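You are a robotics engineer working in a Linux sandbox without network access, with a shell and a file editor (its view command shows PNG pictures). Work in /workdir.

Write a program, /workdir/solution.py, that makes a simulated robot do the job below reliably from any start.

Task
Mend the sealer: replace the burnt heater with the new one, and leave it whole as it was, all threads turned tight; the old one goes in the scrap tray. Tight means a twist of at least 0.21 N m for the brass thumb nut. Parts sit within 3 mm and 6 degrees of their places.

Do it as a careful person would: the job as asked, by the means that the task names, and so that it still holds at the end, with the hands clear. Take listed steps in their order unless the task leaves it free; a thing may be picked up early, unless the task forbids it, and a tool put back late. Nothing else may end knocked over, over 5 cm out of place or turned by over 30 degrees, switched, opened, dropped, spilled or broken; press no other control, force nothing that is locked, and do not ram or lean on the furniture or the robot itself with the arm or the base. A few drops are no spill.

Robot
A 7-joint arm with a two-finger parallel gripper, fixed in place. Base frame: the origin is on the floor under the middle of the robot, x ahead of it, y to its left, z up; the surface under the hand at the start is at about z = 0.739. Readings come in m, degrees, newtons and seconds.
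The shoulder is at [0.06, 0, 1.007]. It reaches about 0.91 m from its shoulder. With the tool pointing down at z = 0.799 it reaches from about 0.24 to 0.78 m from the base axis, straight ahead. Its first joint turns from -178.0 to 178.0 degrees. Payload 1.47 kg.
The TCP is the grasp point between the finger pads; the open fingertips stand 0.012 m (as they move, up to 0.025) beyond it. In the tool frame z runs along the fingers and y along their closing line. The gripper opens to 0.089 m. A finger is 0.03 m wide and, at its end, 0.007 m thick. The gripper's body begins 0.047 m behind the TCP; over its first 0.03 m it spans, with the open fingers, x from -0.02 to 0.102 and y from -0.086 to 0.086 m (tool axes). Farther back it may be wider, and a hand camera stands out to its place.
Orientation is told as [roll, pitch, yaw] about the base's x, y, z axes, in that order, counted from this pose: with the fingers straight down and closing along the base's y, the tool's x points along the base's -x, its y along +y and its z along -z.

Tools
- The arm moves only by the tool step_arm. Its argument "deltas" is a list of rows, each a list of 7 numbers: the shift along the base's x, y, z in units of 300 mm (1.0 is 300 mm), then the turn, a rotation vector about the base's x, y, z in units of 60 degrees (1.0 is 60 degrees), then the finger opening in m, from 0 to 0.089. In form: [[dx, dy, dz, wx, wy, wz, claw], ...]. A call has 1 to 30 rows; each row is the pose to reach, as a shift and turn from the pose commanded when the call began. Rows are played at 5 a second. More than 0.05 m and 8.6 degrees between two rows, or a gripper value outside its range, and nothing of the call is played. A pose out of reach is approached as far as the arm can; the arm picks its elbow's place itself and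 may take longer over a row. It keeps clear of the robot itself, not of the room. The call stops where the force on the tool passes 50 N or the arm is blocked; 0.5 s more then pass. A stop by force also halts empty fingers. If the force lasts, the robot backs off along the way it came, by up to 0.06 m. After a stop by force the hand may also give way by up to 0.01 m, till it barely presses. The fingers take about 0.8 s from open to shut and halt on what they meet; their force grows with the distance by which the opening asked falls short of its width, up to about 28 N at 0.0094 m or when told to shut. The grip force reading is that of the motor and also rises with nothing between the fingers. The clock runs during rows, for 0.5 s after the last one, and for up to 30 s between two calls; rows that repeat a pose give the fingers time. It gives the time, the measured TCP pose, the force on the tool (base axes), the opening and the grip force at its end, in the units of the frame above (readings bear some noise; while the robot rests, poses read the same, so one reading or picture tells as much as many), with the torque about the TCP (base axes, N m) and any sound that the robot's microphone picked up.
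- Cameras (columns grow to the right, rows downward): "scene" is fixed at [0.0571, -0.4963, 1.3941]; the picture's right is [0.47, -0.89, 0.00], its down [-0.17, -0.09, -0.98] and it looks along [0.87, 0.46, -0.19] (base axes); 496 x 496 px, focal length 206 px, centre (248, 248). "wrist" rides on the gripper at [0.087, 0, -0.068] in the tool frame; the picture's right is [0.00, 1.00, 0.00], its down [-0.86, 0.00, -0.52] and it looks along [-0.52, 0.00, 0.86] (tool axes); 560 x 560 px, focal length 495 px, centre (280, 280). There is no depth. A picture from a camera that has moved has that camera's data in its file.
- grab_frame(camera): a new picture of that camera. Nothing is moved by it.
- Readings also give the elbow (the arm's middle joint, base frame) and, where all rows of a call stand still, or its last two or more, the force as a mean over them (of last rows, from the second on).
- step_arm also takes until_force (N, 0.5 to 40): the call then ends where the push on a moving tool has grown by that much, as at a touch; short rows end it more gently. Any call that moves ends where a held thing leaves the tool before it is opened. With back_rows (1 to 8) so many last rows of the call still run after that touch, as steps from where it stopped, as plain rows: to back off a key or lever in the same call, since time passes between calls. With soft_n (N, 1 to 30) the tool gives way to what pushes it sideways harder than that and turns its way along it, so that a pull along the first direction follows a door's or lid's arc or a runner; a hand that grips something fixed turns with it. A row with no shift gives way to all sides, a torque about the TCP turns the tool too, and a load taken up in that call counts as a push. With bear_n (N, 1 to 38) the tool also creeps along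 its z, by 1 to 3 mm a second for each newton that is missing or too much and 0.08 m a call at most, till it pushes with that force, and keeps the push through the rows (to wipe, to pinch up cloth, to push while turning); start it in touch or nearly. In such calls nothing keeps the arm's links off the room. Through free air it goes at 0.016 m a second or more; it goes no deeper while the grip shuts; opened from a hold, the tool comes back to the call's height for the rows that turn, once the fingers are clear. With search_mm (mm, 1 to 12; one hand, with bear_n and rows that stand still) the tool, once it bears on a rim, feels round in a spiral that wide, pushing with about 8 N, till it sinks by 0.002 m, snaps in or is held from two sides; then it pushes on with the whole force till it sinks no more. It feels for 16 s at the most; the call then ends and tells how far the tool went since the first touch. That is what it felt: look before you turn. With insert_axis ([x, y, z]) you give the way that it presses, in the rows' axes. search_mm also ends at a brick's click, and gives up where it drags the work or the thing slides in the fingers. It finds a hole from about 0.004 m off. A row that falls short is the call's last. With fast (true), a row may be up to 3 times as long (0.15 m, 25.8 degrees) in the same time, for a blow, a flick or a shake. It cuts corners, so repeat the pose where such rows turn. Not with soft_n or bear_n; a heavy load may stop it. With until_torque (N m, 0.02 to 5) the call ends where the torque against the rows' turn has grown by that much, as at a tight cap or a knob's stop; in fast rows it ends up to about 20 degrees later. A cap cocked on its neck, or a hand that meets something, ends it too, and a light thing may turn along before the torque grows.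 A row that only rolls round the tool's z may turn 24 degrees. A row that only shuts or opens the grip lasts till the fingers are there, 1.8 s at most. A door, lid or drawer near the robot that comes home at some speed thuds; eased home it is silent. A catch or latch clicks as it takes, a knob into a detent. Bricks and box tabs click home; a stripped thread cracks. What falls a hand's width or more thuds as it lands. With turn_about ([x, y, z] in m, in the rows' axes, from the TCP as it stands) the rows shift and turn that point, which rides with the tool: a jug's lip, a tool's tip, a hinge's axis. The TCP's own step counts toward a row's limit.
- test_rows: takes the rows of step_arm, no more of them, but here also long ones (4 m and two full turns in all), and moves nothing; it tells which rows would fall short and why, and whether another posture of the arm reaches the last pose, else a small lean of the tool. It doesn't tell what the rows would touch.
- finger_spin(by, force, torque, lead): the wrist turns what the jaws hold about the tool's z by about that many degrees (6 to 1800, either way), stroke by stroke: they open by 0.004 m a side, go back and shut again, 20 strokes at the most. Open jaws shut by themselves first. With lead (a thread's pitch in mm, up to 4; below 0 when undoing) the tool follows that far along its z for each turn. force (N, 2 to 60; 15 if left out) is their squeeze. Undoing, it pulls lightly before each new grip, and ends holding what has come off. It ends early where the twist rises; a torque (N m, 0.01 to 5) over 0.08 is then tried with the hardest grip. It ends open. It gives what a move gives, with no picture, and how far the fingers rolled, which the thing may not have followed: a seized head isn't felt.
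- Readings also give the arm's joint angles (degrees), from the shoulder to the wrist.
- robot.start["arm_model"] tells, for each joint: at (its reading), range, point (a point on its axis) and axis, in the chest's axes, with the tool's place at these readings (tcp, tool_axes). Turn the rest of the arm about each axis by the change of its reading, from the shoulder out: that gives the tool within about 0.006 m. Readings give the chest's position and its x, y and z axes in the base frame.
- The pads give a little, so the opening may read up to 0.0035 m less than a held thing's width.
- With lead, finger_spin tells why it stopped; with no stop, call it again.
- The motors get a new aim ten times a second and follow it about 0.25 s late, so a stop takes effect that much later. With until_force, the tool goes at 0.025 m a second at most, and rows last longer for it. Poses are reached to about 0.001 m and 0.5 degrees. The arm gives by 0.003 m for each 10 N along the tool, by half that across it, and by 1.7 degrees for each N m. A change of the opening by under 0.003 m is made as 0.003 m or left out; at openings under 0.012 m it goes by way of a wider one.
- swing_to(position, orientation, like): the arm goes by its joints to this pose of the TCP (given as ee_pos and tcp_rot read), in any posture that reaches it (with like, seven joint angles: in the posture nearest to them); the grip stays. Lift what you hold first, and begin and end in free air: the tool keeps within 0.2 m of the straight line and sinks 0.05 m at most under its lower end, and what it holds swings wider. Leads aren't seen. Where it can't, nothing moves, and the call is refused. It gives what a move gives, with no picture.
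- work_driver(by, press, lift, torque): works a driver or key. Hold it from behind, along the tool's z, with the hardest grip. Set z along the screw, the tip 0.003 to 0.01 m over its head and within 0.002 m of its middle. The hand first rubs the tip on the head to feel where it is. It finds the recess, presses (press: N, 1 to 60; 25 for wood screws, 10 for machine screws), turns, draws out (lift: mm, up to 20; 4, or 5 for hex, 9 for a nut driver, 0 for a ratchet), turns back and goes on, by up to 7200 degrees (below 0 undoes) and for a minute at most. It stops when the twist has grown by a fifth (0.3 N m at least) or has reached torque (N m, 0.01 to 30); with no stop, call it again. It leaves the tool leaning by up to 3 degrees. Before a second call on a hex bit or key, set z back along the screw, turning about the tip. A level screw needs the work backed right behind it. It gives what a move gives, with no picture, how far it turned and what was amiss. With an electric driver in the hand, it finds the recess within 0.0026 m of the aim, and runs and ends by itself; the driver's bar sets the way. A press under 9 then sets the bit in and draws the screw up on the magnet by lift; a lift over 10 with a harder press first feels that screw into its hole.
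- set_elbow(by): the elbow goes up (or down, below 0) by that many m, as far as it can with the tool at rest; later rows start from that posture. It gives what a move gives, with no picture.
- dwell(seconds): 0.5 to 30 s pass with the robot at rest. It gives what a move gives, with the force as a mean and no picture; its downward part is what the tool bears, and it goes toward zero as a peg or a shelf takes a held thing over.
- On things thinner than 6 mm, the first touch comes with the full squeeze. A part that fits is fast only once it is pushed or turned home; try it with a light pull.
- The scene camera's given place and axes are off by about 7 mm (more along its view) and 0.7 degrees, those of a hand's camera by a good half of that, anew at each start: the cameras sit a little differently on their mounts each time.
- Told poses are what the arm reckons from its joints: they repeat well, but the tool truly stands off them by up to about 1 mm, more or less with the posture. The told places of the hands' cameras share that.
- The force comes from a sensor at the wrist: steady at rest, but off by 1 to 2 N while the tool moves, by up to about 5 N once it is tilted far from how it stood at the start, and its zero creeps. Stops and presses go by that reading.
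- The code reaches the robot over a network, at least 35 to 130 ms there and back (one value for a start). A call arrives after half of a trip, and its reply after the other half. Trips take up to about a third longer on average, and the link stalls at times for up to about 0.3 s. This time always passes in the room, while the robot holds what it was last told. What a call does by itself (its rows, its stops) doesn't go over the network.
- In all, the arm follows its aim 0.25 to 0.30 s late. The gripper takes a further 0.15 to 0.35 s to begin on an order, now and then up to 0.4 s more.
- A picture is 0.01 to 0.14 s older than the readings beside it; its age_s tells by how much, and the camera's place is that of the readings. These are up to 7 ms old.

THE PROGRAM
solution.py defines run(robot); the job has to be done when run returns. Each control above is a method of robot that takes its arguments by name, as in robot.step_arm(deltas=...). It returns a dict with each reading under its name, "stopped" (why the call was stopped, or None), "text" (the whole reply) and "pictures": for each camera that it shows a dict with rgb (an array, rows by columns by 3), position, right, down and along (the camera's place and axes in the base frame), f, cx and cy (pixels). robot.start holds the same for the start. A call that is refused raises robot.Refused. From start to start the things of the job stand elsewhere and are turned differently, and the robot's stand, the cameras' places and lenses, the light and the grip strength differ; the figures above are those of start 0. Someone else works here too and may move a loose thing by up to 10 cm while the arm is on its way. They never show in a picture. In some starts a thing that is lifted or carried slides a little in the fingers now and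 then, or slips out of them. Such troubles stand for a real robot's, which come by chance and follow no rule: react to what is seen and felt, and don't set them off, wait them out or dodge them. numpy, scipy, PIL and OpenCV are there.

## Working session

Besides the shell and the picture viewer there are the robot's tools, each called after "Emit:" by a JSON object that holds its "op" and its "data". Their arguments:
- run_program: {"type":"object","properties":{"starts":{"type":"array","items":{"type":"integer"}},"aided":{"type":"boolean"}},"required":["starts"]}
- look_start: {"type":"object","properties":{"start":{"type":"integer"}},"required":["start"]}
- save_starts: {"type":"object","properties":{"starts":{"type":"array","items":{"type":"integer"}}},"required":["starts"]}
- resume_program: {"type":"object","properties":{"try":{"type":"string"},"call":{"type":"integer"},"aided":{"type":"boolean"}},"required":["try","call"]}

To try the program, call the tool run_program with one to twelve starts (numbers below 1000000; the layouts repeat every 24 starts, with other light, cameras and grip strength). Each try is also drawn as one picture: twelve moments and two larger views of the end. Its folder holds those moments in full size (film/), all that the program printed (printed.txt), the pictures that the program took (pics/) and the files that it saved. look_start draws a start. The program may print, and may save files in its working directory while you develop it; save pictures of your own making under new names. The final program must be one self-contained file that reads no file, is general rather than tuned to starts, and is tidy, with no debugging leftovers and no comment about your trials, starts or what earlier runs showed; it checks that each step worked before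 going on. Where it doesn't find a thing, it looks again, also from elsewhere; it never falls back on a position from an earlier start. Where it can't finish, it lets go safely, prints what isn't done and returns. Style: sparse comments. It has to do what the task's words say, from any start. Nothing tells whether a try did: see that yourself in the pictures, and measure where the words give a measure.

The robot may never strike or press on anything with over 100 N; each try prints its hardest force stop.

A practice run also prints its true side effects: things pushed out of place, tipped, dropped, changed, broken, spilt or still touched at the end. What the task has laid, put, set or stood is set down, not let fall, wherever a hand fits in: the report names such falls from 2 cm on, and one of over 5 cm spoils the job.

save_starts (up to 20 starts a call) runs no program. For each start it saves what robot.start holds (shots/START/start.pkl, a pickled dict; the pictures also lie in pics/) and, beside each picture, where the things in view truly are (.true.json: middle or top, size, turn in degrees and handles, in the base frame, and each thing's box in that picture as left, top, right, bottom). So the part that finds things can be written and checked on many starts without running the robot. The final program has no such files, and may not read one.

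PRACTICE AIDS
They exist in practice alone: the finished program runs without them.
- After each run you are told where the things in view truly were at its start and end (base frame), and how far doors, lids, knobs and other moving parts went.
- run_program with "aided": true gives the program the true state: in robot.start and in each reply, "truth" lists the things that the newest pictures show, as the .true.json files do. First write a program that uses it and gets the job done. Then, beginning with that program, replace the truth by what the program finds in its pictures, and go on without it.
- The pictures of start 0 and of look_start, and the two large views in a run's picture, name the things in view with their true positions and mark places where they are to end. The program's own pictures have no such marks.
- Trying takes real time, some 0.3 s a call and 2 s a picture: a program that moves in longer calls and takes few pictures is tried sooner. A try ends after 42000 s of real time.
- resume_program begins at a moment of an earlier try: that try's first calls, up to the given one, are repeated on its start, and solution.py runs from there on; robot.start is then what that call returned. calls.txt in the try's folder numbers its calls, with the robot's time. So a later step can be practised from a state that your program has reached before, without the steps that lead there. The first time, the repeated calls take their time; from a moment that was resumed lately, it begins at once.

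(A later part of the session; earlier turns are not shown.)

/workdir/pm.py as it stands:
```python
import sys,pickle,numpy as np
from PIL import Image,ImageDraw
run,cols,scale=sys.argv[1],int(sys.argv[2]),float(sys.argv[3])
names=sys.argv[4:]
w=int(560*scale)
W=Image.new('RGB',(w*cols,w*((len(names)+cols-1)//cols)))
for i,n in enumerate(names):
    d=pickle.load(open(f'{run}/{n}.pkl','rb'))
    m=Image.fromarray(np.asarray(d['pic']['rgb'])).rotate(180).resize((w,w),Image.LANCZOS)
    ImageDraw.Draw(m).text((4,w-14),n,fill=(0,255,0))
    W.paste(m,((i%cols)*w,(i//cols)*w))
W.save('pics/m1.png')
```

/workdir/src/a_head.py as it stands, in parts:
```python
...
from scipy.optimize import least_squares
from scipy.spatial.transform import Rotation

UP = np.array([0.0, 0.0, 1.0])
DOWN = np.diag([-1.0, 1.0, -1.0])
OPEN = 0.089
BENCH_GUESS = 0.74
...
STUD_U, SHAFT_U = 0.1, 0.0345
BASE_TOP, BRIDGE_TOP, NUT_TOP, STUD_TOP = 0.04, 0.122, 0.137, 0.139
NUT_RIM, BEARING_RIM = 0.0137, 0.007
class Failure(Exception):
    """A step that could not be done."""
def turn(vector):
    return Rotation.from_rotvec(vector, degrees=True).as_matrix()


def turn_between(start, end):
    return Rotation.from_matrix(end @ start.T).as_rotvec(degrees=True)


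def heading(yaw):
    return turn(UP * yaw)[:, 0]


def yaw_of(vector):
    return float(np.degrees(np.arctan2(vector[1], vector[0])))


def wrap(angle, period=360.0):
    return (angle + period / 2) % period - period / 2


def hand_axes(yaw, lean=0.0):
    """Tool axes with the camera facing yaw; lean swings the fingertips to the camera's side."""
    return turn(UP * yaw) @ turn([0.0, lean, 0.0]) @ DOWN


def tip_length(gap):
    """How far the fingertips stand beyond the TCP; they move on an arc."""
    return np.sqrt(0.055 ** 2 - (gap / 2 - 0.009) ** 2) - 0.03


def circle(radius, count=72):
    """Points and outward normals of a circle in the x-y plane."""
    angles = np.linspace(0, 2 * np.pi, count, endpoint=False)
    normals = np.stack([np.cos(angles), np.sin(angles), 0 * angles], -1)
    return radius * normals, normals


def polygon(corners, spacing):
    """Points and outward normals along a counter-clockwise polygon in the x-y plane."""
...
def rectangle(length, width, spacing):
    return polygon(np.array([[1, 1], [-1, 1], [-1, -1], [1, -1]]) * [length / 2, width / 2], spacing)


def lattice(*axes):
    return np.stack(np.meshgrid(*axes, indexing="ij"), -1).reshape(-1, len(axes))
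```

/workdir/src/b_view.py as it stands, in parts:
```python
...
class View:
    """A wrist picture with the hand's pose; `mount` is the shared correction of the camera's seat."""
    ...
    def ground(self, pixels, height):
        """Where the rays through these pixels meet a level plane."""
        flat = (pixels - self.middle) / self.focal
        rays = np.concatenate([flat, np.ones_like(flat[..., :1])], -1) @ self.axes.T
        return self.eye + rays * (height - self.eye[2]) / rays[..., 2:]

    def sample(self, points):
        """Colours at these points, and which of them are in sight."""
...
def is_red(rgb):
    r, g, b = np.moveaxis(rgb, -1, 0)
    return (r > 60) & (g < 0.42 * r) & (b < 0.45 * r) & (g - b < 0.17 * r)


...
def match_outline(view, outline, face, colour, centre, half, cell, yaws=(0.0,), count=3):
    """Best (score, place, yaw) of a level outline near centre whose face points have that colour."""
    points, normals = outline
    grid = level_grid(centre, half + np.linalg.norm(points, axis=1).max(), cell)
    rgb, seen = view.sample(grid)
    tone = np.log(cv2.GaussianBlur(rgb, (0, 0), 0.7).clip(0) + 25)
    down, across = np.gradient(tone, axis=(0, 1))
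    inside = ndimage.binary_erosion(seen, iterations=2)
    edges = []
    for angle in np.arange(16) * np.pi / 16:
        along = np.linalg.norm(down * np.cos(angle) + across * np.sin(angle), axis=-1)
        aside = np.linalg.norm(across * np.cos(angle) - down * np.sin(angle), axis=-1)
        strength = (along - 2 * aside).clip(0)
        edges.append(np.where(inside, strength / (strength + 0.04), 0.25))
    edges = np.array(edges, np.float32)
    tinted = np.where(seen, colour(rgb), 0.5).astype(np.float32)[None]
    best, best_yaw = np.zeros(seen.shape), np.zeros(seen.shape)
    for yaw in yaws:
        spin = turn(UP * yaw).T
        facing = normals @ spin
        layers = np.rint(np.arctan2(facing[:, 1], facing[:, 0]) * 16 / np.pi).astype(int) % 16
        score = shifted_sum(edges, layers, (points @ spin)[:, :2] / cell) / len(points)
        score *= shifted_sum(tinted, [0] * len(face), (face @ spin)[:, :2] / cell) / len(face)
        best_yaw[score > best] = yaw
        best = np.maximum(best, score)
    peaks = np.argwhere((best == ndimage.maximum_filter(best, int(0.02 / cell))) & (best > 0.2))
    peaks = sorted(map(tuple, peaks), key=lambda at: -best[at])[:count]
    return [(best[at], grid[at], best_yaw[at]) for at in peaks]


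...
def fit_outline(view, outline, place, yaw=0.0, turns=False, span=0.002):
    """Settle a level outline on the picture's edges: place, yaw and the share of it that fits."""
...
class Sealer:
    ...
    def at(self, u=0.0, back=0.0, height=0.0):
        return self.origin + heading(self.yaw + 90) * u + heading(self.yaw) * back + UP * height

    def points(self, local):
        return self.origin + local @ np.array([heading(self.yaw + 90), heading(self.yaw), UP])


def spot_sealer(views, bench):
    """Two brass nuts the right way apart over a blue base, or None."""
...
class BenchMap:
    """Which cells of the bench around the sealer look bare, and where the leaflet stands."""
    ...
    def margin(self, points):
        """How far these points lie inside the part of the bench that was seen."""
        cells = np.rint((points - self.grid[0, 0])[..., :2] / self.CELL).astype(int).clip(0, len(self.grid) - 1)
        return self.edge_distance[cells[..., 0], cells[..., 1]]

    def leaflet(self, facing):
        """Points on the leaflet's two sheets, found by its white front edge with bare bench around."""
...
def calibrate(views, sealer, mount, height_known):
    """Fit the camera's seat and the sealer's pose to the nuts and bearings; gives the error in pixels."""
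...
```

View /workdir/pics/m1.png

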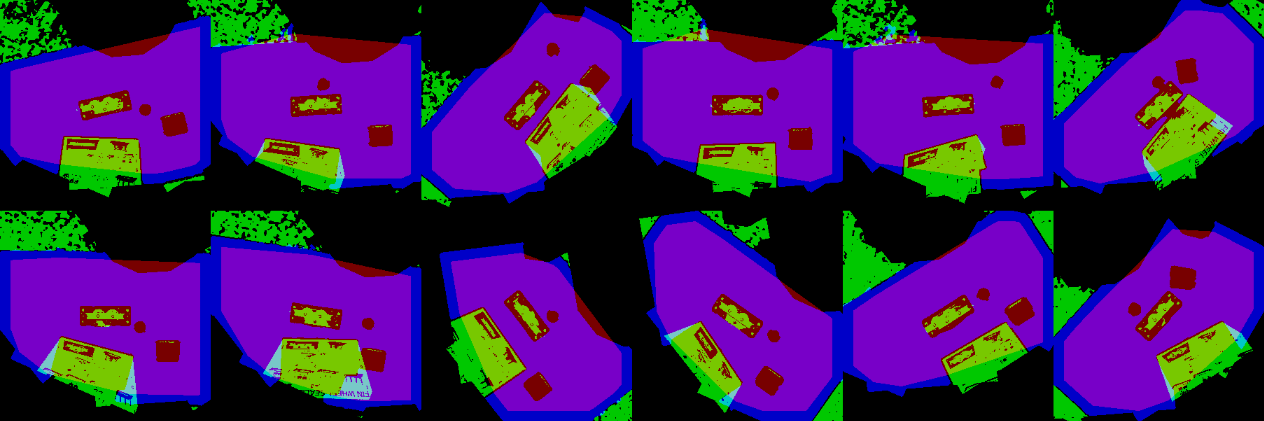

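```bash
cd /workdir; sed -i 's/                                                iterations=2)/                                                iterations=4)/' src/b_view.py; grep -n "iterations" src/b_view.py
cat > src/c_arm.py <<'E'


SHOULDER = np.array([0.06, 0.0, 1.007])
ARM_SPAN, HAND_LENGTH, WRIST_OFFSET = 0.649, 0.2467, 0.076


def azimuth(point):
    return yaw_of(point - SHOULDER)


def spare_reach(tcp, axes):
    to_shoulder = SHOULDER - (tcp - HAND_LENGTH * axes[:, 2])
    along = to_shoulder @ axes[:, 2]
    return ARM_SPAN - np.hypot(along, np.linalg.norm(to_shoulder - along * axes[:, 2]) - WRIST_OFFSET)


def hand_yaw(axes):
    return yaw_of(axes[:, 1]) - 90


def wrist_roll(tcp, axes):
    """About what the last joint reads with the elbow up."""
    return wrap(azimuth(tcp) - hand_yaw(axes) + 180)


def leaned_into_reach(tcp, axes):
    for lean in range(0, 60, 2):
        leaned = turn(heading(azimuth(tcp) - 90) * lean) @ axes
        if spare_reach(tcp, leaned) > 0.012:
            break
    return leaned


def hand_clearance(tcp, axes, gap, obstacles):
    """Least distance from the fingers, and from the rest of the hand, to the obstacle points."""
    local = (obstacles - tcp) @ axes
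    local[:, 1] = np.abs(local[:, 1])
    tip, inner = tip_length(gap), gap / 2
    boxes = np.array([[[-0.015, inner, tip - 0.035], [0.015, inner + 0.011, tip]],
                      [[-0.02, inner, -0.06], [0.02, max(0.06, inner + 0.042), tip - 0.035]],
                      [[-0.04, 0.0, -0.3], [0.04, 0.06, -0.077]],
                      [[-0.02, 0.0, -0.14], [0.11, 0.045, -0.047]]])
    outside = np.maximum(boxes[:, None, 0] - local, local - boxes[:, None, 1])
    distances = (np.linalg.norm(outside.clip(0), axis=-1) + outside.max(-1).clip(None, 0)).min(1)
    return distances[0], distances[1:].min()


def path_between(start, end, step=0.04, angle=8.0):
    """Poses along a straight line that turn the way round which the last joint allows."""
    (a, a_axes), (b, b_axes) = start, end
    spin = azimuth(b) - azimuth(a) - wrist_roll(b, b_axes) + wrist_roll(a, a_axes)
    tilt = turn_between(a_axes, turn(-UP * spin) @ b_axes)
    count = int(max(np.linalg.norm(b - a) / step, np.linalg.norm(tilt + UP * spin) / angle)) + 1
    return [(a + (b - a) * t, turn(UP * spin * t) @ turn(tilt * t) @ a_axes)
            for t in np.arange(1, count + 1) / count]


class Arm:
    """Absolute moves on top of the robot's relative ones."""

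    def __init__(self, robot):
        self.robot = robot
        self.mount = np.zeros(6)
        self.claw = OPEN
        self.read(robot.start)
        self.aim, self.aim_axes = self.tcp, self.axes

    def read(self, reply):
        self.tcp = np.array(reply["ee_pos"], float)
        self.axes = Rotation.from_euler("xyz", reply["tcp_rot"], degrees=True).as_matrix() @ DOWN
        self.force = np.array(reply.get("mean force", reply["wrist_force"]), float)
        self.torque = np.array(reply["torque"], float)
        self.gap = reply["finger_gap"]
        self.joints = reply["joint angles"]

    def follow(self, poses, rest=0, **options):
        """Play these poses; gives the reason if the robot stopped on the way."""
        poses = list(poses) + [poses[-1]] * rest
        while poses:
            rows = []
            for tcp, axes in poses[:30]:
                spin = turn_between(self.aim_axes, axes)
                if np.linalg.norm(spin) > 150:
                    break
                rows.append([*map(float, (tcp - self.aim) / 0.3), *map(float, spin / 60), self.claw])
            reply = self.robot.step_arm(deltas=rows, **options)
            self.read(reply)
            self.aim, self.aim_axes = poses[len(rows) - 1]
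            poses = poses[len(rows):]
            if reply["stopped"] or np.linalg.norm(self.aim - self.tcp) > 0.012:
                self.aim, self.aim_axes = self.tcp, self.axes
                return reply["stopped"] or "the arm fell short"
        return None

    def move(self, tcp=None, axes=None, step=0.04, angle=8.0, rest=0, **options):
        end = (self.aim if tcp is None else tcp, self.aim_axes if axes is None else axes)
        return self.follow(path_between((self.aim, self.aim_axes), end, step, angle), rest, **options)

    def travel(self, tcp=None, axes=None, **options):
        stopped = self.move(tcp, axes, **options)
        if stopped:
            raise Failure(f"a move was stopped ({stopped})")

    def settle(self, tcp=None, axes=None, step=0.03):
        """Go to a pose in free air and take out what the arm misses it by."""
        self.travel(tcp, axes, step=step, rest=1)
        tcp, axes = self.aim, self.aim_axes
        for _ in range(3):
            miss, twist = tcp - self.tcp, turn_between(self.axes, axes)
            if np.linalg.norm(miss) < 0.00035 and np.linalg.norm(twist) < 0.3:
                break
            self.travel(tcp + 0.8 * miss, turn(0.8 * twist) @ axes)
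            self.aim, self.aim_axes = tcp, axes

    def jaws(self, opening):
        self.claw = float(min(opening, OPEN))
        self.follow([(self.aim, self.aim_axes)])

    def swing(self, tcp, axes):
        """Go by the joints, into the posture with the elbow up."""
        angles = Rotation.from_matrix(axes @ DOWN).as_euler("xyz", degrees=True)
        like = [azimuth(tcp), 10.0, 0.0, 75.0, 0.0, 75.0, wrist_roll(tcp, axes)]
        reply = self.robot.swing_to(position=tcp.tolist(), orientation=angles.tolist(), like=like)
        self.read(reply)
        self.aim, self.aim_axes = self.tcp, self.axes

    def look(self):
        reply = self.robot.grab_frame(camera="wrist")
        return View(reply["pictures"]["wrist"], self.tcp, self.axes, self.gap, self.mount)
E
cat > src/d_parts.py <<'E'


def joined(*outlines):
    return tuple(np.concatenate(part) for part in zip(*outlines))


def hole(outline, x=0.0):
    return outline[0] + [x, 0.0, 0.0], -outline[1]


# size: length, breadth, height; width: across the grip; depth: of the fingertips below the top;
# outline, face, colour: how the top looks; period: the turn after which it is the same again, 0 if round.
Kind = namedtuple("Kind", "size width depth outline face colour period")
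NUT = Kind((0.03, 0.03, 0.015), 0.0295, 0.0125, joined(circle(NUT_RIM, 60), hole(circle(0.004, 16))),
           circle(0.009, 12)[0], is_yellow, 0)
COLLAR = Kind((0.032, 0.032, 0.012), 0.032, 0.01, joined(circle(0.0157, 60), hole(circle(0.0115, 40))),
              circle(0.0137, 16)[0], is_yellow, 0)
WHEEL = Kind((0.068, 0.068, 0.027), 0.036, 0.0125,
             joined(circle(0.0177, 60), hole(polygon(circle(0.0112, 6)[0][:, :2], 0.0016))),
             circle(0.0145, 16)[0], is_grey, 60)
HEATER = Kind((0.055, 0.055, 0.022), 0.055, 0.015, joined(circle(0.027, 72), hole(circle(0.011, 36))),
              circle(0.019, 16)[0], is_red, 0)
BURNT = HEATER._replace(colour=is_dark)
BRIDGE = Kind((0.228, 0.028, 0.01), 0.028, 0.0085,
              joined(rectangle(0.228, 0.028, 0.006), *(hole(circle(BEARING_RIM, 24), u) for u in (-SHAFT_U, SHAFT_U)),
                     *(hole(circle(0.005, 16), u) for u in (-STUD_U, STUD_U))),
              lattice([-0.08, -0.06, 0.0, 0.06, 0.08], [-0.007, 0.007], [0.0]), is_grey, 180)
TRAY = Kind((0.12, 0.1, 0.03), 0.0, 0.0, rectangle(0.12, 0.1, 0.006),
            lattice([-0.045, 0.0, 0.045], [-0.035, 0.0, 0.035], [0.0]), is_yellow, 180)
TRAY_FLOOR = 0.004


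class Part:
    """A loose thing: `place` is the middle of its top, `seat` where that is in the sealer."""

    def __init__(self, name, kind, seat=None, seat_yaw=0.0, pin_top=None, fitted=True):
        self.name, self.kind = name, kind
        self.seat, self.seat_yaw, self.pin_top = seat, seat_yaw, pin_top
        self.place, self.yaw = (seat if fitted else None), seat_yaw
        self.fitted = fitted


def body_points(kind, place, yaw):
    length, breadth, height = kind.size
    if kind is TRAY:
        rim = np.concatenate([rectangle(length, breadth, 0.008)[0], rectangle(0.108, 0.088, 0.004)[0]])
    else:
        rim = circle(length / 2, 24)[0] if length == breadth else rectangle(length, breadth, 0.008)[0]
    rim = place + rim @ turn(UP * yaw).T
    return np.concatenate([rim, rim - UP * height / 2])


def sealer_points(sealer):
    local = [rectangle(0.285, 0.108, 0.008)[0] + UP * 0.008]
    local += [rectangle(0.24, 0.08, 0.008)[0] + UP * height for height in (0.024, BASE_TOP)]
    local.append(rectangle(0.228, 0.028, 0.008)[0] + UP * BRIDGE_TOP)
    for side in (-1, 1):
        local += [circle(0.034, 24)[0] + [side * SHAFT_U, 0, height] for height in (0.06, 0.085)]
        local += [circle(0.015, 10)[0] + [side * STUD_U, 0, height] for height in np.linspace(0.06, STUD_TOP, 6)]
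    return sealer.points(np.concatenate(local))


def find_part(view, kind, centre, half):
    """Sightings (score, place, yaw) of a level part whose top is as high as centre, the best first."""
    cell = np.clip(np.linalg.norm(centre - view.eye) / view.focal * 1.3, half / 200, None)
    yaws = np.arange(0, kind.period, np.clip(np.degrees(2.5 * cell / kind.size[0]), 1.5, 4)) if kind.period else (0.0,)
    sightings = []
    for score, place, yaw in match_outline(view, kind.outline, kind.face, kind.colour, centre, half,
                                           max(cell, kind.size[0] / 150), yaws):
        place, yaw, share = fit_outline(view, kind.outline, place, yaw, bool(kind.period), 0.001 + kind.size[0] / 150)
        sightings.append((score, place, yaw, share))
    return sightings


def grasp_pose(kind, place, yaw, lean):
    """The hand's pose with the fingers' lowest corner at the part's gripping depth."""
    axes = hand_axes(yaw, lean)
    depth = min(kind.depth + 0.00025 * lean, kind.size[2] - 0.0015, max(kind.depth, kind.size[2] - 0.0025))
    corner = place - UP * depth + heading(yaw) * 0.015 * np.cos(np.radians(lean)) * (1 - lean / 70)
    return corner - axes @ [-0.015, 0.0, tip_length(kind.width)], axes
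E
cat > src/e_job.py <<'E'


PITCH = 0.00125
THREAD = 0.0075


class Job:
    def __init__(self, robot):
        self.arm = Arm(robot)
        self.sealer = self.bench = self.held = None
        self.fixtures = np.zeros((0, 3))
        self.parts = []

    # Looking

    def survey(self):
        arm, views = self.arm, []
        start = azimuth(arm.tcp)
        arm.swing(SHOULDER + heading(start) * 0.5 + UP * 0.24, hand_axes(start + 180, 20))
        for direction in np.linspace(-82, 62, 7)[::1 if start < -10 else -1]:
            arm.swing(SHOULDER + heading(direction) * 0.61 + UP * 0.26, hand_axes(direction + 180, 34))
            arm.move()
            views.append(arm.look())
        return views

    def look_from(self, tcp, axes):
        self.arm.travel(tcp, leaned_into_reach(tcp, axes), rest=2)
        return self.arm.look()

    def measure_sealer(self):
        arm, sealer = self.arm, self.sealer
        left, right = hand_axes(sealer.yaw + 90), hand_axes(sealer.yaw - 90)
        direction = azimuth(sealer.origin)
        for middle in np.linspace(azimuth(arm.tcp), direction, 3)[1:]:
            arm.swing(SHOULDER + heading(middle) * 0.55 + UP * 0.2, hand_axes(middle + 180, 20))
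        front = self.look_from(sealer.at(-0.06, -0.16, 0.23), turn(heading(sealer.yaw - 90) * 42) @ left)
        arm.swing(sealer.at(-0.04, -0.03, 0.27), leaned_into_reach(sealer.at(-0.04, -0.03, 0.27), left))
        views = [self.look_from(sealer.at(-0.04, -0.01, 0.27), left)]
        if calibrate([front] + views, sealer, arm.mount, False) > 1.5:
            raise Failure("the sealer could not be measured")
        views += [self.look_from(sealer.at(u, 0, 0.185), left) for u in (-STUD_U, STUD_U)]
        arm.travel(sealer.at(0.04, -0.05, 0.27), leaned_into_reach(sealer.at(0.04, -0.05, 0.27), left))
        arm.travel(axes=leaned_into_reach(arm.aim, right))
        views.append(self.look_from(sealer.at(0.04, -0.01, 0.27), right))
        views += [self.look_from(sealer.at(u, 0, 0.185), right) for u in (STUD_U, -STUD_U)]
        if calibrate([front] + views, sealer, arm.mount, False) > 1.0:
            raise Failure("the sealer could not be measured")
        arm.claw = 0.0
        arm.travel(sealer.at(0, 0, 0.185), right)
        arm.settle(sealer.at(0, 0, BRIDGE_TOP + tip_length(0) + 0.007))
        if not arm.move(arm.aim - UP * 0.015, step=0.0008, until_force=3):
            raise Failure("the bridge was not felt")
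        sealer.origin[2] = arm.tcp[2] - tip_length(0) - BRIDGE_TOP - 0.0003
        calibrate(views, sealer, arm.mount, True)
        arm.travel(sealer.at(0, 0, 0.185), right)
        arm.claw = OPEN
        arm.travel(sealer.at(0, -0.06, 0.2))
        return front

    def burnt_side(self, front):
        reds = []
        for side in (-1, 1):
            wall = circle(0.0275, 36)[0][22:33] + [side * SHAFT_U, 0.0, 0.055]
            reds.append(is_red(front.sample(self.sealer.points(wall))[0]).mean())
        if max(reds) < 0.5 or min(reds) > 0.25:
            raise Failure(f"the burnt heater could not be told from the sound one {reds}")
        return -1 if reds[0] < reds[1] else 1

    def prepare(self):
        views = self.survey()
        self.sealer = sealer = spot_sealer(views, BENCH_GUESS)
        side = self.burnt_side(self.measure_sealer())
        self.bench = BenchMap(views, sealer)
        self.leaflet = self.bench.leaflet(sealer.yaw)
        self.fixtures = np.concatenate([sealer_points(sealer), self.leaflet])
        self.work_yaw = yaw = sealer.yaw + 90 * side
        studs, shafts = (sealer.at(height=top)[2] for top in (STUD_TOP, BRIDGE_TOP))
        self.nuts = [Part(f"{name} thumb nut", NUT, sealer.at(u, 0, NUT_TOP), yaw, studs)
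                     for name, u in (("left", STUD_U), ("right", -STUD_U))]
        self.bridge = Part("bridge", BRIDGE, sealer.at(0, 0, BRIDGE_TOP), yaw, studs)
        self.collar = Part("collar", COLLAR, sealer.at(side * SHAFT_U, 0, 0.111), yaw, shafts)
        self.wheel = Part("wheel", WHEEL, sealer.at(side * SHAFT_U, 0, 0.099), yaw, shafts)
        self.old = Part("burnt heater", BURNT, sealer.at(side * SHAFT_U, 0, 0.072), yaw, shafts)
        self.new = Part("new heater", HEATER, self.old.seat, yaw, shafts, fitted=False)
        self.tray = Part("scrap tray", TRAY, fitted=False)
        self.parts = self.nuts + [self.bridge, self.collar, self.wheel, self.old, self.new, self.tray]
        for part in (self.new, self.tray):
            found = [s for view in views for s in find_part(view, part.kind, view.ground(view.middle, self.top_on_bench(part)), 0.36)]
            _, part.place, part.yaw, _ = max(found, key=lambda s: s[0])

    def top_on_bench(self, part):
        return self.sealer.origin[2] + part.kind.size[2]

    def sight(self, part, half=0.04):
        found = find_part(self.arm.look(), part.kind, part.place, half)
        if not found:
            raise Failure("not seen")
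        _, part.place, yaw, _ = found[0]
        if part.kind.period:
            part.yaw += wrap(yaw - part.yaw, part.kind.period)

    # Planning

    def obstacles(self, without=None):
        loose = [body_points(part.kind, part.place, part.yaw) for part in self.parts
                 if not part.fitted and part.place is not None and part not in (without, self.held)]
        return np.concatenate([self.fixtures] + loose)

    def best_pose(self, options, gap, obstacles, rise=0.04):
        """Of options (cost, tcp, axes, ...) the cheapest that is in reach and leaves the hand room."""
        best, best_cost = None, np.inf
        for option in sorted(options, key=lambda option: option[0]):
            cost, tcp, axes = option[:3]
            if cost >= best_cost:
                break
            reach = min(spare_reach(tcp, axes), spare_reach(tcp + UP * rise, axes))
            if reach < 0.005 or abs(wrist_roll(tcp, axes)) > 135:
                continue
            fingers, body = hand_clearance(tcp, axes, gap, obstacles)
            if fingers < 0.001 or body < 0.004:
                continue
            cost += 400 * max(0, 0.008 - fingers) + 150 * max(0, 0.025 - body) + 150 * max(0, 0.02 - reach)
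            if cost < best_cost:
                best, best_cost = option, cost
        return best

    def go_over(self, tcp, axes):
        """Rise, cross above everything on the bench and come down to a pose in free air."""
        arm = self.arm
        hang = 0.045 if self.held is self.wheel else 0.035
        low = max(arm.aim[2], tcp[2], self.sealer.origin[2] + 0.045 + hang)
        high = max(low, self.sealer.origin[2] + STUD_TOP + 0.012 + hang)
        obstacles = self.obstacles()
        best, best_room = None, -np.inf
        for height, inward in ((low, 0.0), (high, 0.0), (high, 0.07), (high, 0.15), (high + 0.05, 0.25)):
            ends = [(np.array([*point[:2], height]), turned) for point, turned in ((arm.aim, arm.aim_axes), (tcp, axes))]
            inner = [(point - heading(azimuth(point)) * np.clip(np.hypot(*point[:2]) - 0.5, 0, inward), turned)
                     for point, turned in ends] if inward else []
            stops = [(arm.aim, arm.aim_axes), ends[0], *inner, ends[1], (tcp, axes)]
            for index in (1, -2):
                while spare_reach(*stops[index]) < 0.004:
                    stops[index] = (stops[index][0] - heading(azimuth(stops[index][0])) * 0.003, stops[index][1])
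            legs = [path_between(a, b) for a, b in zip(stops, stops[1:])]
            room = min(min(self.room_at(*pose, obstacles), 10 * spare_reach(*pose)) for leg in legs[1:-1] for pose in leg)
            if room > best_room:
                best, best_room = legs, room
            if room > (0.03 if height < high else 0.009):
                break
        stopped = arm.follow([pose for leg in best for pose in leg + leg[-1:]])
        if stopped:
            raise Failure(f"a move was stopped ({stopped})")

    def room_at(self, tcp, axes, obstacles):
        room = min(hand_clearance(tcp, axes, self.arm.gap, obstacles))
        if self.held:
            local = (obstacles - tcp - axes @ self.hold) @ axes @ self.hold_axes + UP * self.held.kind.size[2] / 2
            room = min(room, np.linalg.norm((np.abs(local) - np.array(self.held.kind.size) / 2).clip(0), axis=1).min())
        if len(self.leaflet):
            room = min(room, min(hand_clearance(tcp, axes, self.arm.gap, self.leaflet)) - 0.015)
        return room

    def carrying_pose(self, place, yaw):
        """The hand's pose that puts the held part level at this place."""
        axes = turn(UP * yaw) @ self.hold_axes.T
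        return place - axes @ self.hold, axes

    def held_place(self):
        return self.arm.tcp + self.arm.axes @ self.hold

    # Handling

    def close_on(self, part):
        arm = self.arm
        arm.jaws(0.0)
        if abs(arm.gap - part.kind.width) > 0.003:
            raise Failure(f"the {part.name} was not gripped")
        self.held = part
        self.hold = (part.place - arm.tcp) @ arm.axes * [1, 0, 1]
        self.hold_axes = arm.axes.T @ turn(UP * (part.yaw if part.kind is WHEEL else hand_yaw(arm.axes)))

    def reach_down(self, part, tcp, axes):
        arm = self.arm
        above = part.pin_top if part.fitted else part.place[2]
        arm.claw = min(OPEN, part.kind.width + 0.016)
        arm.settle(tcp + UP * (above - part.place[2] + 0.025), axes)
        if arm.move(tcp, step=0.004, until_force=6):
            raise Failure(f"the fingers met something at the {part.name}")
        arm.settle()

    def draw_off(self, part):
        arm = self.arm
        clear = part.pin_top + part.kind.size[2] + 0.006
        if arm.move(arm.aim + UP * (clear - self.held_place()[2]), step=0.003, until_force=18):
            raise Failure(f"the {part.name} sticks")
        part.fitted = False
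        arm.move(rest=1)
        arm.look()

    def lift_off(self, part):
        tcp, axes = grasp_pose(part.kind, part.seat, self.work_yaw, 0)
        self.arm.claw = OPEN
        self.go_over(np.array([*tcp[:2], self.sealer.origin[2] + 0.18]), axes)
        self.arm.look()
        self.reach_down(part, tcp, axes)
        self.close_on(part)
        self.arm.look()
        self.draw_off(part)

    def set_down(self, place, yaw, slack=0.016):
        arm, part = self.arm, self.held
        tcp, axes = self.carrying_pose(place, yaw)
        self.go_over(tcp + UP * 0.04, axes)
        arm.settle()
        arm.look()
        if arm.move(tcp + UP * 0.005, step=0.005, until_force=5):
            raise Failure("something is in the way")
        if not arm.move(tcp - UP * 0.006, step=0.001, until_force=4):
            raise Failure("no touch")
        part.place, part.yaw, self.held = place, yaw, None
        arm.jaws(part.kind.width + slack)
        arm.travel(tcp + UP * 0.05, step=0.02)

    def lay_aside(self, part):
        sealer, obstacles, options = self.sealer, self.obstacles(), []
        for u, back in lattice(np.arange(-0.34, 0.35, 0.02), np.arange(-0.26, 0.01, 0.02)):
            place = sealer.at(u, back, part.kind.size[2])
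            rim = body_points(part.kind, place, self.work_yaw)[::3]
            room = cKDTree(obstacles[:, :2]).query(np.vstack([rim, place])[:, :2])[0].min()
            edge = self.bench.margin(rim).min()
            if room < 0.025 or edge < 0.02 or np.linalg.norm((place - self.tray.place)[:2]) < 0.1:
                continue
            cost = 5 * np.linalg.norm(place - part.seat) + 60 * max(0, 0.055 - room) + 20 * max(0, 0.11 - edge)
            for spin in (0,) if part.kind is BRIDGE else (0, 45, 90, -45, -90):
                yaw = self.work_yaw + spin
                options.append((cost + abs(spin) / 100, *self.carrying_pose(place, yaw), place, yaw))
        best = self.best_pose(options, OPEN, obstacles)
        if best is None:
            raise Failure(f"there is no room for the {part.name}")
        self.set_down(*best[3:])

    def plan_grasp(self, part, leans):
        yaws = part.yaw + np.arange(0, 360, 180 if part.kind is BRIDGE else 15)
        options = [(abs(wrap(yaw - self.work_yaw)) / 100 + abs(lean - leans[0]) / 15, *grasp_pose(part.kind, part.place, yaw, lean))
                   for yaw in yaws for lean in leans]
        best = self.best_pose(options, part.kind.width + 0.016, self.obstacles(part), 0.06)
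        if best is None:
            raise Failure(f"the hand cannot get at the {part.name}")
        return best[1:]

    def pick_up(self, part, leans=(0, 6, 12, 18, 25, 32, 40)):
        arm = self.arm
        for _ in range(3):
            tcp, axes = self.plan_grasp(part, leans)
            arm.claw = OPEN
            self.go_over(tcp + UP * 0.06, axes)
            arm.move(rest=1)
            before = part.place
            self.sight(part)
            if np.linalg.norm(part.place - before) < 0.015:
                break
        self.reach_down(part, *self.plan_grasp(part, leans))
        self.close_on(part)
        arm.look()
        arm.travel(arm.aim + UP * 0.03, step=0.015)

    def tray_options(self, pose_for):
        tray = self.tray
        middle = tray.place + UP * (TRAY_FLOOR - TRAY.size[2] + BURNT.size[2])
        places = [middle - heading(azimuth(middle)) * nearer for nearer in (0.0, 0.005, 0.009)]
        return [(index / 3, *pose_for(place, yaw), place, yaw)
                for index, place in enumerate(places) for yaw in tray.yaw + np.arange(0, 360, 10)]

    def scrap(self):
        old = self.old
        gap = BURNT.width + 0.007
        best = self.best_pose(self.tray_options(self.carrying_pose), gap, self.obstacles())
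        if best is None:
            self.lay_aside(old)
            options = [(option[0] + lean / 30, *option[1:3], lean) for lean in range(0, 56, 5)
                       for option in self.tray_options(lambda place, yaw: grasp_pose(BURNT, place, yaw, lean))]
            lean = self.best_pose(options, gap, self.obstacles(old))[3]
            self.pick_up(old, (lean,))
            best = self.best_pose(self.tray_options(self.carrying_pose), gap, self.obstacles())
        self.go_over(best[1] + UP * 0.12 - heading(azimuth(best[1])) * 0.04, best[2])
        self.arm.move(rest=1)
        self.sight(self.tray)
        best = self.best_pose(self.tray_options(self.carrying_pose), gap, self.obstacles())
        self.set_down(*best[3:], slack=0.007)

    def slide_on(self, part, yaw, short=0.0):
        arm = self.arm
        tcp, axes = self.carrying_pose(part.seat + UP * short, yaw)
        travel = part.pin_top + part.kind.size[2] - part.seat[2] - short
        self.go_over(tcp + UP * (travel + 0.012), axes)
        arm.settle(tcp + UP * (travel + 0.004))
        arm.look()
        arm.move(tcp - UP * 0.005, step=0.0012, until_force=8)
        if abs(arm.tcp[2] - tcp[2]) > 0.002:
            arm.look()
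            raise Failure(f"the {part.name} did not go on {arm.tcp[2] - tcp[2]}")
        arm.look()

    def let_go(self, part):
        arm = self.arm
        part.place, part.yaw, part.fitted, self.held = part.seat, part.seat_yaw, True, None
        arm.jaws(part.kind.width + 0.014)
        arm.travel(np.array([*arm.aim[:2], self.sealer.origin[2] + 0.178]), step=0.015)

    def fit(self, part):
        self.pick_up(part)
        yaw = part.seat_yaw
        if part.kind is WHEEL:
            yaw = min(yaw + np.arange(0, 360, 60), key=lambda yaw: abs(wrap(hand_yaw(self.carrying_pose(part.seat, yaw)[1]) - self.work_yaw)))
        self.slide_on(part, yaw)
        self.let_go(part)

    # Threads

    def stroke_plan(self, nut):
        """The least lean, and the widest range of hand yaws, with which this nut can be turned."""
        middle = azimuth(nut.seat) + 180
        spins = np.arange(-110, 111, 10)
        best = None
        for lean in (0, 6, 10, 14, 18):
            free = []
            for spin in spins:
                tcp, axes = grasp_pose(NUT, nut.seat, middle + spin, lean)
                room = min(hand_clearance(tcp, axes, 0.04, self.leaflet)) if len(self.leaflet) else 1.0
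                free.append(spare_reach(tcp + UP * 0.03, axes) > 0.006 and room > 0.012)
            labels, count = ndimage.label(free)
            if count:
                run = spins[labels == np.bincount(labels)[1:].argmax() + 1]
                if best is None or np.ptp(run) > best[2] - best[1]:
                    best = (lean, middle + run[0], middle + run[-1])
                if np.ptp(run) >= 100:
                    break
        if best is None or best[2] - best[1] < 30:
            raise Failure(f"the {nut.name} is out of reach")
        return best

    def stroke(self, nut, lean, start, end, height, rise=0.0, pace=None, **options):
        pace = pace or (8.0 if lean else 20.0)
        steps = np.linspace(0, 1, int(abs(end - start) / pace) + 2)[1:]
        poses = [grasp_pose(NUT, nut.seat + UP * (height + rise * t), start + (end - start) * t, lean) for t in steps]
        return self.arm.follow(poses, fast=pace > 8.5, **options)

    def unscrew(self, nut):
        arm = self.arm
        lean, first, last = self.stroke_plan(nut)
        tcp, axes = grasp_pose(NUT, nut.seat, first, lean)
        self.go_over(tcp + UP * 0.03, axes)
        self.reach_down(nut, tcp, axes)
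        height, turned = 0.0, 0.0
        while turned < 12 * 360:
            nut.place = nut.seat + UP * min(height, THREAD)
            self.close_on(nut)
            rise = min(PITCH * (last - first) / 360, THREAD + 0.0005 - height)
            if turned == 0:
                self.stroke(nut, lean, first, first + 20, height, pace=4)
                self.stroke(nut, lean, first + 20, last, height, rise)
            else:
                self.stroke(nut, lean, first, last, height, rise)
            height, turned = height + rise, turned + last - first
            if turned > 5 * 360:
                arm.look()
                if not arm.move(arm.aim + UP * 0.006, step=0.001, until_force=8):
                    return self.draw_off(nut)
            self.held = None
            arm.jaws(NUT.width + 0.009)
            self.stroke(nut, lean, last, first, height)
            arm.settle()
        raise Failure(f"the {nut.name} did not come off")

    def screw_on(self, nut):
        arm = self.arm
        lean, last, first = self.stroke_plan(nut)
        self.pick_up(nut, (lean,))
        self.slide_on(nut, first, THREAD)
        height, turned = self.held_place()[2] - nut.seat[2] - 0.0006, 0.0
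        while turned < 12 * 360:
            rise = max(PITCH * (last - first) / 360, -height)
            stopped = self.stroke(nut, lean, first, last, height, rise, pace=5 if turned > 4 * 360 else None, until_torque=0.15)
            if stopped:
                break
            height, turned = height + rise, turned + first - last
            if turned < 700: arm.look()
            arm.jaws(NUT.width + 0.009)
            self.stroke(nut, lean, last, first, height)
            arm.settle()
            arm.jaws(0.0)
        arm.look()
        arm.jaws(NUT.width + 0.009)
        yaw = (first + last) / 2 + 20
        arm.settle(*grasp_pose(NUT, nut.seat, yaw, lean))
        arm.move(rest=2)
        nut.place = nut.seat
        self.close_on(nut)
        for k in range(14):
            self.stroke(nut, lean, yaw, yaw - 2, 0.0, rest=1)
            yaw -= 2
            if arm.torque[2] > 0.42: break
        arm.look()
        self.let_go(nut)

    def mend(self):
        self.prepare()
        for nut in self.nuts:
            self.unscrew(nut)
            self.lay_aside(nut)
        for part in (self.bridge, self.collar, self.wheel):
            self.lift_off(part)
            self.lay_aside(part)
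        self.lift_off(self.old)
        self.scrap()
        for part in (self.new, self.wheel, self.collar, self.bridge):
            self.fit(part)
        for nut in self.nuts:
            self.screw_on(nut)


def run(robot):
    Job(robot).mend()
E
sed -i 's/^from scipy.spatial.transform/from scipy.spatial import cKDTree\nfrom scipy.spatial.transform/' src/a_head.py
cat > src/z_dev.py <<'E'


# ---- development hooks ----
import pickle, sys, traceback
_run = run
_LOG = []
_JOB = []
_NAMES = {'brass thumb nut':'nut','bearing bridge':'bridge','bronze wheel collar':'collar','knurled fin wheel':'wheel','burnt heater':'old','heater':'heater','scrap tray':'tray','insulating washer':'washer','leaflet':'leaflet'}
def _where():
    f = sys._getframe(2); names = []
    while f:
        n = f.f_code.co_name
        if n in ('mend', 'run'): break
        if n not in ('follow', 'move', 'wrapped', '<listcomp>', '<lambda>', 'look', '_look'): names.append(n)
        f = f.f_back
    return '.'.join(names[::-1])
def _log(s):
    _LOG.append(s)
class _Spy:
    def __init__(self, robot):
        self._r = robot; self.start = robot.start; self.Refused = robot.Refused; self.n = 0; self.last = None
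    def __getattr__(self, name):
        def wrapped(**kw):
            self.n += 1
            r = self.last = getattr(self._r, name)(**kw)
            if 'ee_pos' in r:
                j = _JOB[0] if _JOB else None
                p = np.array(r['ee_pos']); F = np.array(r['wrist_force'])
                if j is not None and j.sealer is not None:
                    M = np.array([heading(j.sealer.yaw + 90), heading(j.sealer.yaw), UP]); p = M @ (p - j.sealer.origin); F = M @ F
                extra = [l for l in r['text'].split('\n') if l.startswith('heard')]
                f = lambda v, k: ','.join(f'{x:.{k}f}' for x in v)
                q = r['joint angles']
                _log(f"{self.n} t{r['time_s']:.0f} {_where()} p{f(p*1000,1)} r{f(r['tcp_rot'],1)} F{f(F,1)} T{f(r['torque'],2)} g{r['finger_gap']*1000:.1f} q{q[2]:.0f},{q[3]:.0f},{q[6]:.0f} {' '.join(extra)} {(r['stopped'] or '')[:62]}")
            return r
        return wrapped
_init = Job.__init__
def _job_init(self, robot):
    _init(self, robot); _JOB.append(self)
Job.__init__ = _job_init
_arm_look = Arm.look
def _look(self):
    v = _arm_look(self); r = self.robot.last; j = _JOB[0]; w = _where()
    d = dict(pic=dict(r['pictures']['wrist']), pos=self.tcp, rot=self.axes, gap=self.gap, truth=r.get('truth'), mount=self.mount.copy(), where=w,
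             sealer=j.sealer and (j.sealer.origin.copy(), j.sealer.yaw), held=j.held and (j.held.name, j.hold, j.hold_axes),
             parts={p.name: (p.place, p.yaw, p.fitted) for p in j.parts})
    f = sys._getframe(1)
    while f and 'part' not in f.f_locals and 'nut' not in f.f_locals: f = f.f_back
    d['part'] = f and getattr(f.f_locals.get('part', f.f_locals.get('nut')), 'name', None)
    pickle.dump(d, open(f'{self.robot.n:04d}.pkl', 'wb'))
    s = f'{self.robot.n} LOOK {w} {d["part"]}'
    if j.held and r.get('truth'):
        c = j.held_place() - self.axes @ j.hold_axes[:, 2] * j.held.kind.size[2] / 2
        t = min((t for t in r['truth'] if 'centre' in t), key=lambda t: np.linalg.norm(t['centre'] - c))
        s += f" true-held {_NAMES.get(t['name'])} {np.round((t['centre'] - c) @ self.axes * 1000, 1)} yaw {t['yaw']} tilt {t['tilt']}"
    _log(s)
    return v
Arm.look = _look
def run(robot):
    try:
        _run(_Spy(robot))
    except Exception:
        _log(traceback.format_exc()); print(traceback.format_exc()[-200:])
    finally:
        open('log.txt', 'w').write('\n'.join(_LOG) + '\n')
E
cat > build.sh <<'E'
#!/bin/sh
# build.sh [final]
cd /workdir
if [ "$1" = final ]; then cat src/[a-y]_*.py > solution.py; else cat src/*.py > solution.py; fi
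python3 -c "import ast;ast.parse(open('solution.py').read());exec(open('solution.py').read())"
E
chmod +x build.sh; ./build.sh
```

```text
105:    inside = ndimage.binary_erosion(seen, iterations=2)
219:                                                iterations=4)
```

Emit:
{"op": "run_program", "data": {"starts": [0,5,13], "aided": true}}

```text
start 0: the program ran to its end; ended at 542 s after 398 calls; force stops 0; side effects: fin burnt was dropped, not set down; picture: runs/008_start0/film.png
truly, at the start (base frame, m): insulating washer middle [0.682, -0.063, 0.784], turned -77.0 degrees; insulating washer middle [0.698, -0.13, 0.784], turned -77.0 degrees; heater middle [0.714, 0.131, 0.75], turned -47.0 degrees; heater middle [0.698, -0.13, 0.8], turned -77.0 degrees; knurled fin wheel middle [0.682, -0.063, 0.824], turned -77.0 degrees; knurled fin wheel middle [0.698, -0.13, 0.824], turned -77.0 degrees; bronze wheel collar middle [0.682, -0.063, 0.844], turned -77.0 degrees; bearing bridge middle [0.69, -0.096, 0.856], turned -77.0 degrees; brass thumb nut middle [0.667, 0.001, 0.868], turned -77.0 degrees; brass thumb nut middle [0.713, -0.194, 0.868], turned -77.0 degrees; burnt heater middle [0.682, -0.063, 0.8], turned -77.0 degrees; scrap tray top [0.793, 0.298, 0.743], turned -77.0 degrees
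truly, at the end (base frame, m): insulating washer middle [0.682, -0.063, 0.784], turned -77.0 degrees; insulating washer middle [0.698, -0.13, 0.784], turned -77.0 degrees; heater middle [0.714, 0.131, 0.75], turned -47.0 degrees; heater middle [0.698, -0.13, 0.8], turned -77.0 degrees; knurled fin wheel middle [0.431, 0.049, 0.752], turned -77.0 degrees; knurled fin wheel middle [0.698, -0.13, 0.824], turned -77.0 degrees; bronze wheel collar middle [0.612, 0.152, 0.745], turned -77.0 degrees; bronze wheel collar middle [0.698, -0.13, 0.844], turned -77.0 degrees; bearing bridge middle [0.535, -0.132, 0.744], turned -77.0 degrees; brass thumb nut middle [0.548, 0.076, 0.746], turned 137.0 degrees; brass thumb nut middle [0.682, -0.324, 0.746], turned 148.0 degrees; burnt heater middle [0.599, -0.325, 0.75], turned -79.0 degrees; scrap tray top [0.793, 0.298, 0.743], turned -77.0 degrees; leaflet middle [0.972, -0.121, 0.871], turned -92.0 degrees
24, in go_over
    raise Failure(f"a move was stopped ({stopped})")
<run_path>.Failure: a move was stopped (stopped in row 5: the held thing left the tool; the commanded pose is now the measured one)

start 5: the program ran to its end; ended at 735 s after 472 calls; force stops 0; side effects: fin heater0 is still touched; picture: runs/008_start5/film.png
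truly, at the start (base frame, m): insulating washer middle [0.669, 0.274, 0.78], turned -45.0 degrees; insulating washer middle [0.718, 0.225, 0.78], turned -45.0 degrees; heater middle [0.563, 0.244, 0.746], turned -91.0 degrees; heater middle [0.718, 0.225, 0.796], turned -45.0 degrees; knurled fin wheel middle [0.669, 0.274, 0.821], turned -45.0 degrees; knurled fin wheel middle [0.718, 0.225, 0.821], turned -45.0 degrees; bronze wheel collar middle [0.669, 0.274, 0.84], turned -45.0 degrees; bronze wheel collar middle [0.718, 0.225, 0.84], turned -45.0 degrees; bearing bridge middle [0.694, 0.249, 0.852], turned -45.0 degrees; brass thumb nut middle [0.622, 0.32, 0.865], turned -45.0 degrees; brass thumb nut middle [0.765, 0.179, 0.865], turned -45.0 degrees; burnt heater middle [0.669, 0.274, 0.796], turned -45.0 degrees; scrap tray top [0.497, 0.409, 0.739], turned -170.0 degrees
truly, at the end (base frame, m): insulating washer middle [0.669, 0.274, 0.78], turned -45.0 degrees; heater middle [0.67, 0.274, 0.823], turned -166.0 degrees; knurled fin wheel middle [0.368, 0.289, 0.749], turned -45.0 degrees; knurled fin wheel middle [0.718, 0.225, 0.821], turned -45.0 degrees; bronze wheel collar middle [0.44, 0.164, 0.741], turned -45.0 degrees; bronze wheel collar middle [0.718, 0.225, 0.84], turned -45.0 degrees; bearing bridge middle [0.611, 0.079, 0.74], turned -45.0 degrees; brass thumb nut middle [0.467, 0.248, 0.743], turned 171.0 degrees; brass thumb nut middle [0.766, 0.038, 0.743], turned -119.0 degrees; burnt heater middle [0.498, 0.402, 0.75], turned -80.0 degrees; scrap tray top [0.497, 0.409, 0.739], turned -170.0 degrees; leaflet middle [0.854, 0.363, 0.868], turned -39.0 degrees; scrap tray middle [0.497, 0.409, 0.75], turned -170.0 degrees
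~~^^^^^^^^^^^
  File "solution.py", line 873, in slide_on
    raise Failure(f"the {part.name} did not go on {arm.tcp[2] - tcp[2]}")
<run_path>.Failure: the new heater did not go on 0.0270009581590388

start 13: the program ran to its end; ended at 892 s after 620 calls; force stops 0; side effects: none; picture: runs/008_start13/film.png
truly, at the start (base frame, m): heater middle [0.552, -0.607, 0.756], turned -42.0 degrees; knurled fin wheel middle [0.516, -0.467, 0.831], turned -133.0 degrees; knurled fin wheel middle [0.469, -0.517, 0.831], turned -133.0 degrees; bearing bridge middle [0.492, -0.492, 0.862], turned -133.0 degrees; brass thumb nut middle [0.561, -0.42, 0.875], turned -133.0 degrees; brass thumb nut middle [0.424, -0.565, 0.875], turned -133.0 degrees; scrap tray top [0.669, -0.256, 0.749], turned -33.0 degrees
truly, at the end (base frame, m): knurled fin wheel middle [0.516, -0.467, 0.831], turned -133.0 degrees; knurled fin wheel middle [0.469, -0.517, 0.831], turned -133.0 degrees; bearing bridge middle [0.492, -0.493, 0.863], turned -133.0 degrees; brass thumb nut middle [0.561, -0.42, 0.875], turned -101.0 degrees; brass thumb nut middle [0.279, -0.682, 0.753], turned 60.0 degrees; burnt heater middle [0.668, -0.255, 0.76], turned 48.0 degrees; scrap tray top [0.669, -0.256, 0.749], turned -33.0 degrees
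  self.close_on(part)
    ~~~~~~~~~~~~~^^^^^^
  File "solution.py", line 749, in close_on
    raise Failure(f"the {part.name} was not gripped")
<run_path>.Failure: the right thumb nut was not gripped
```

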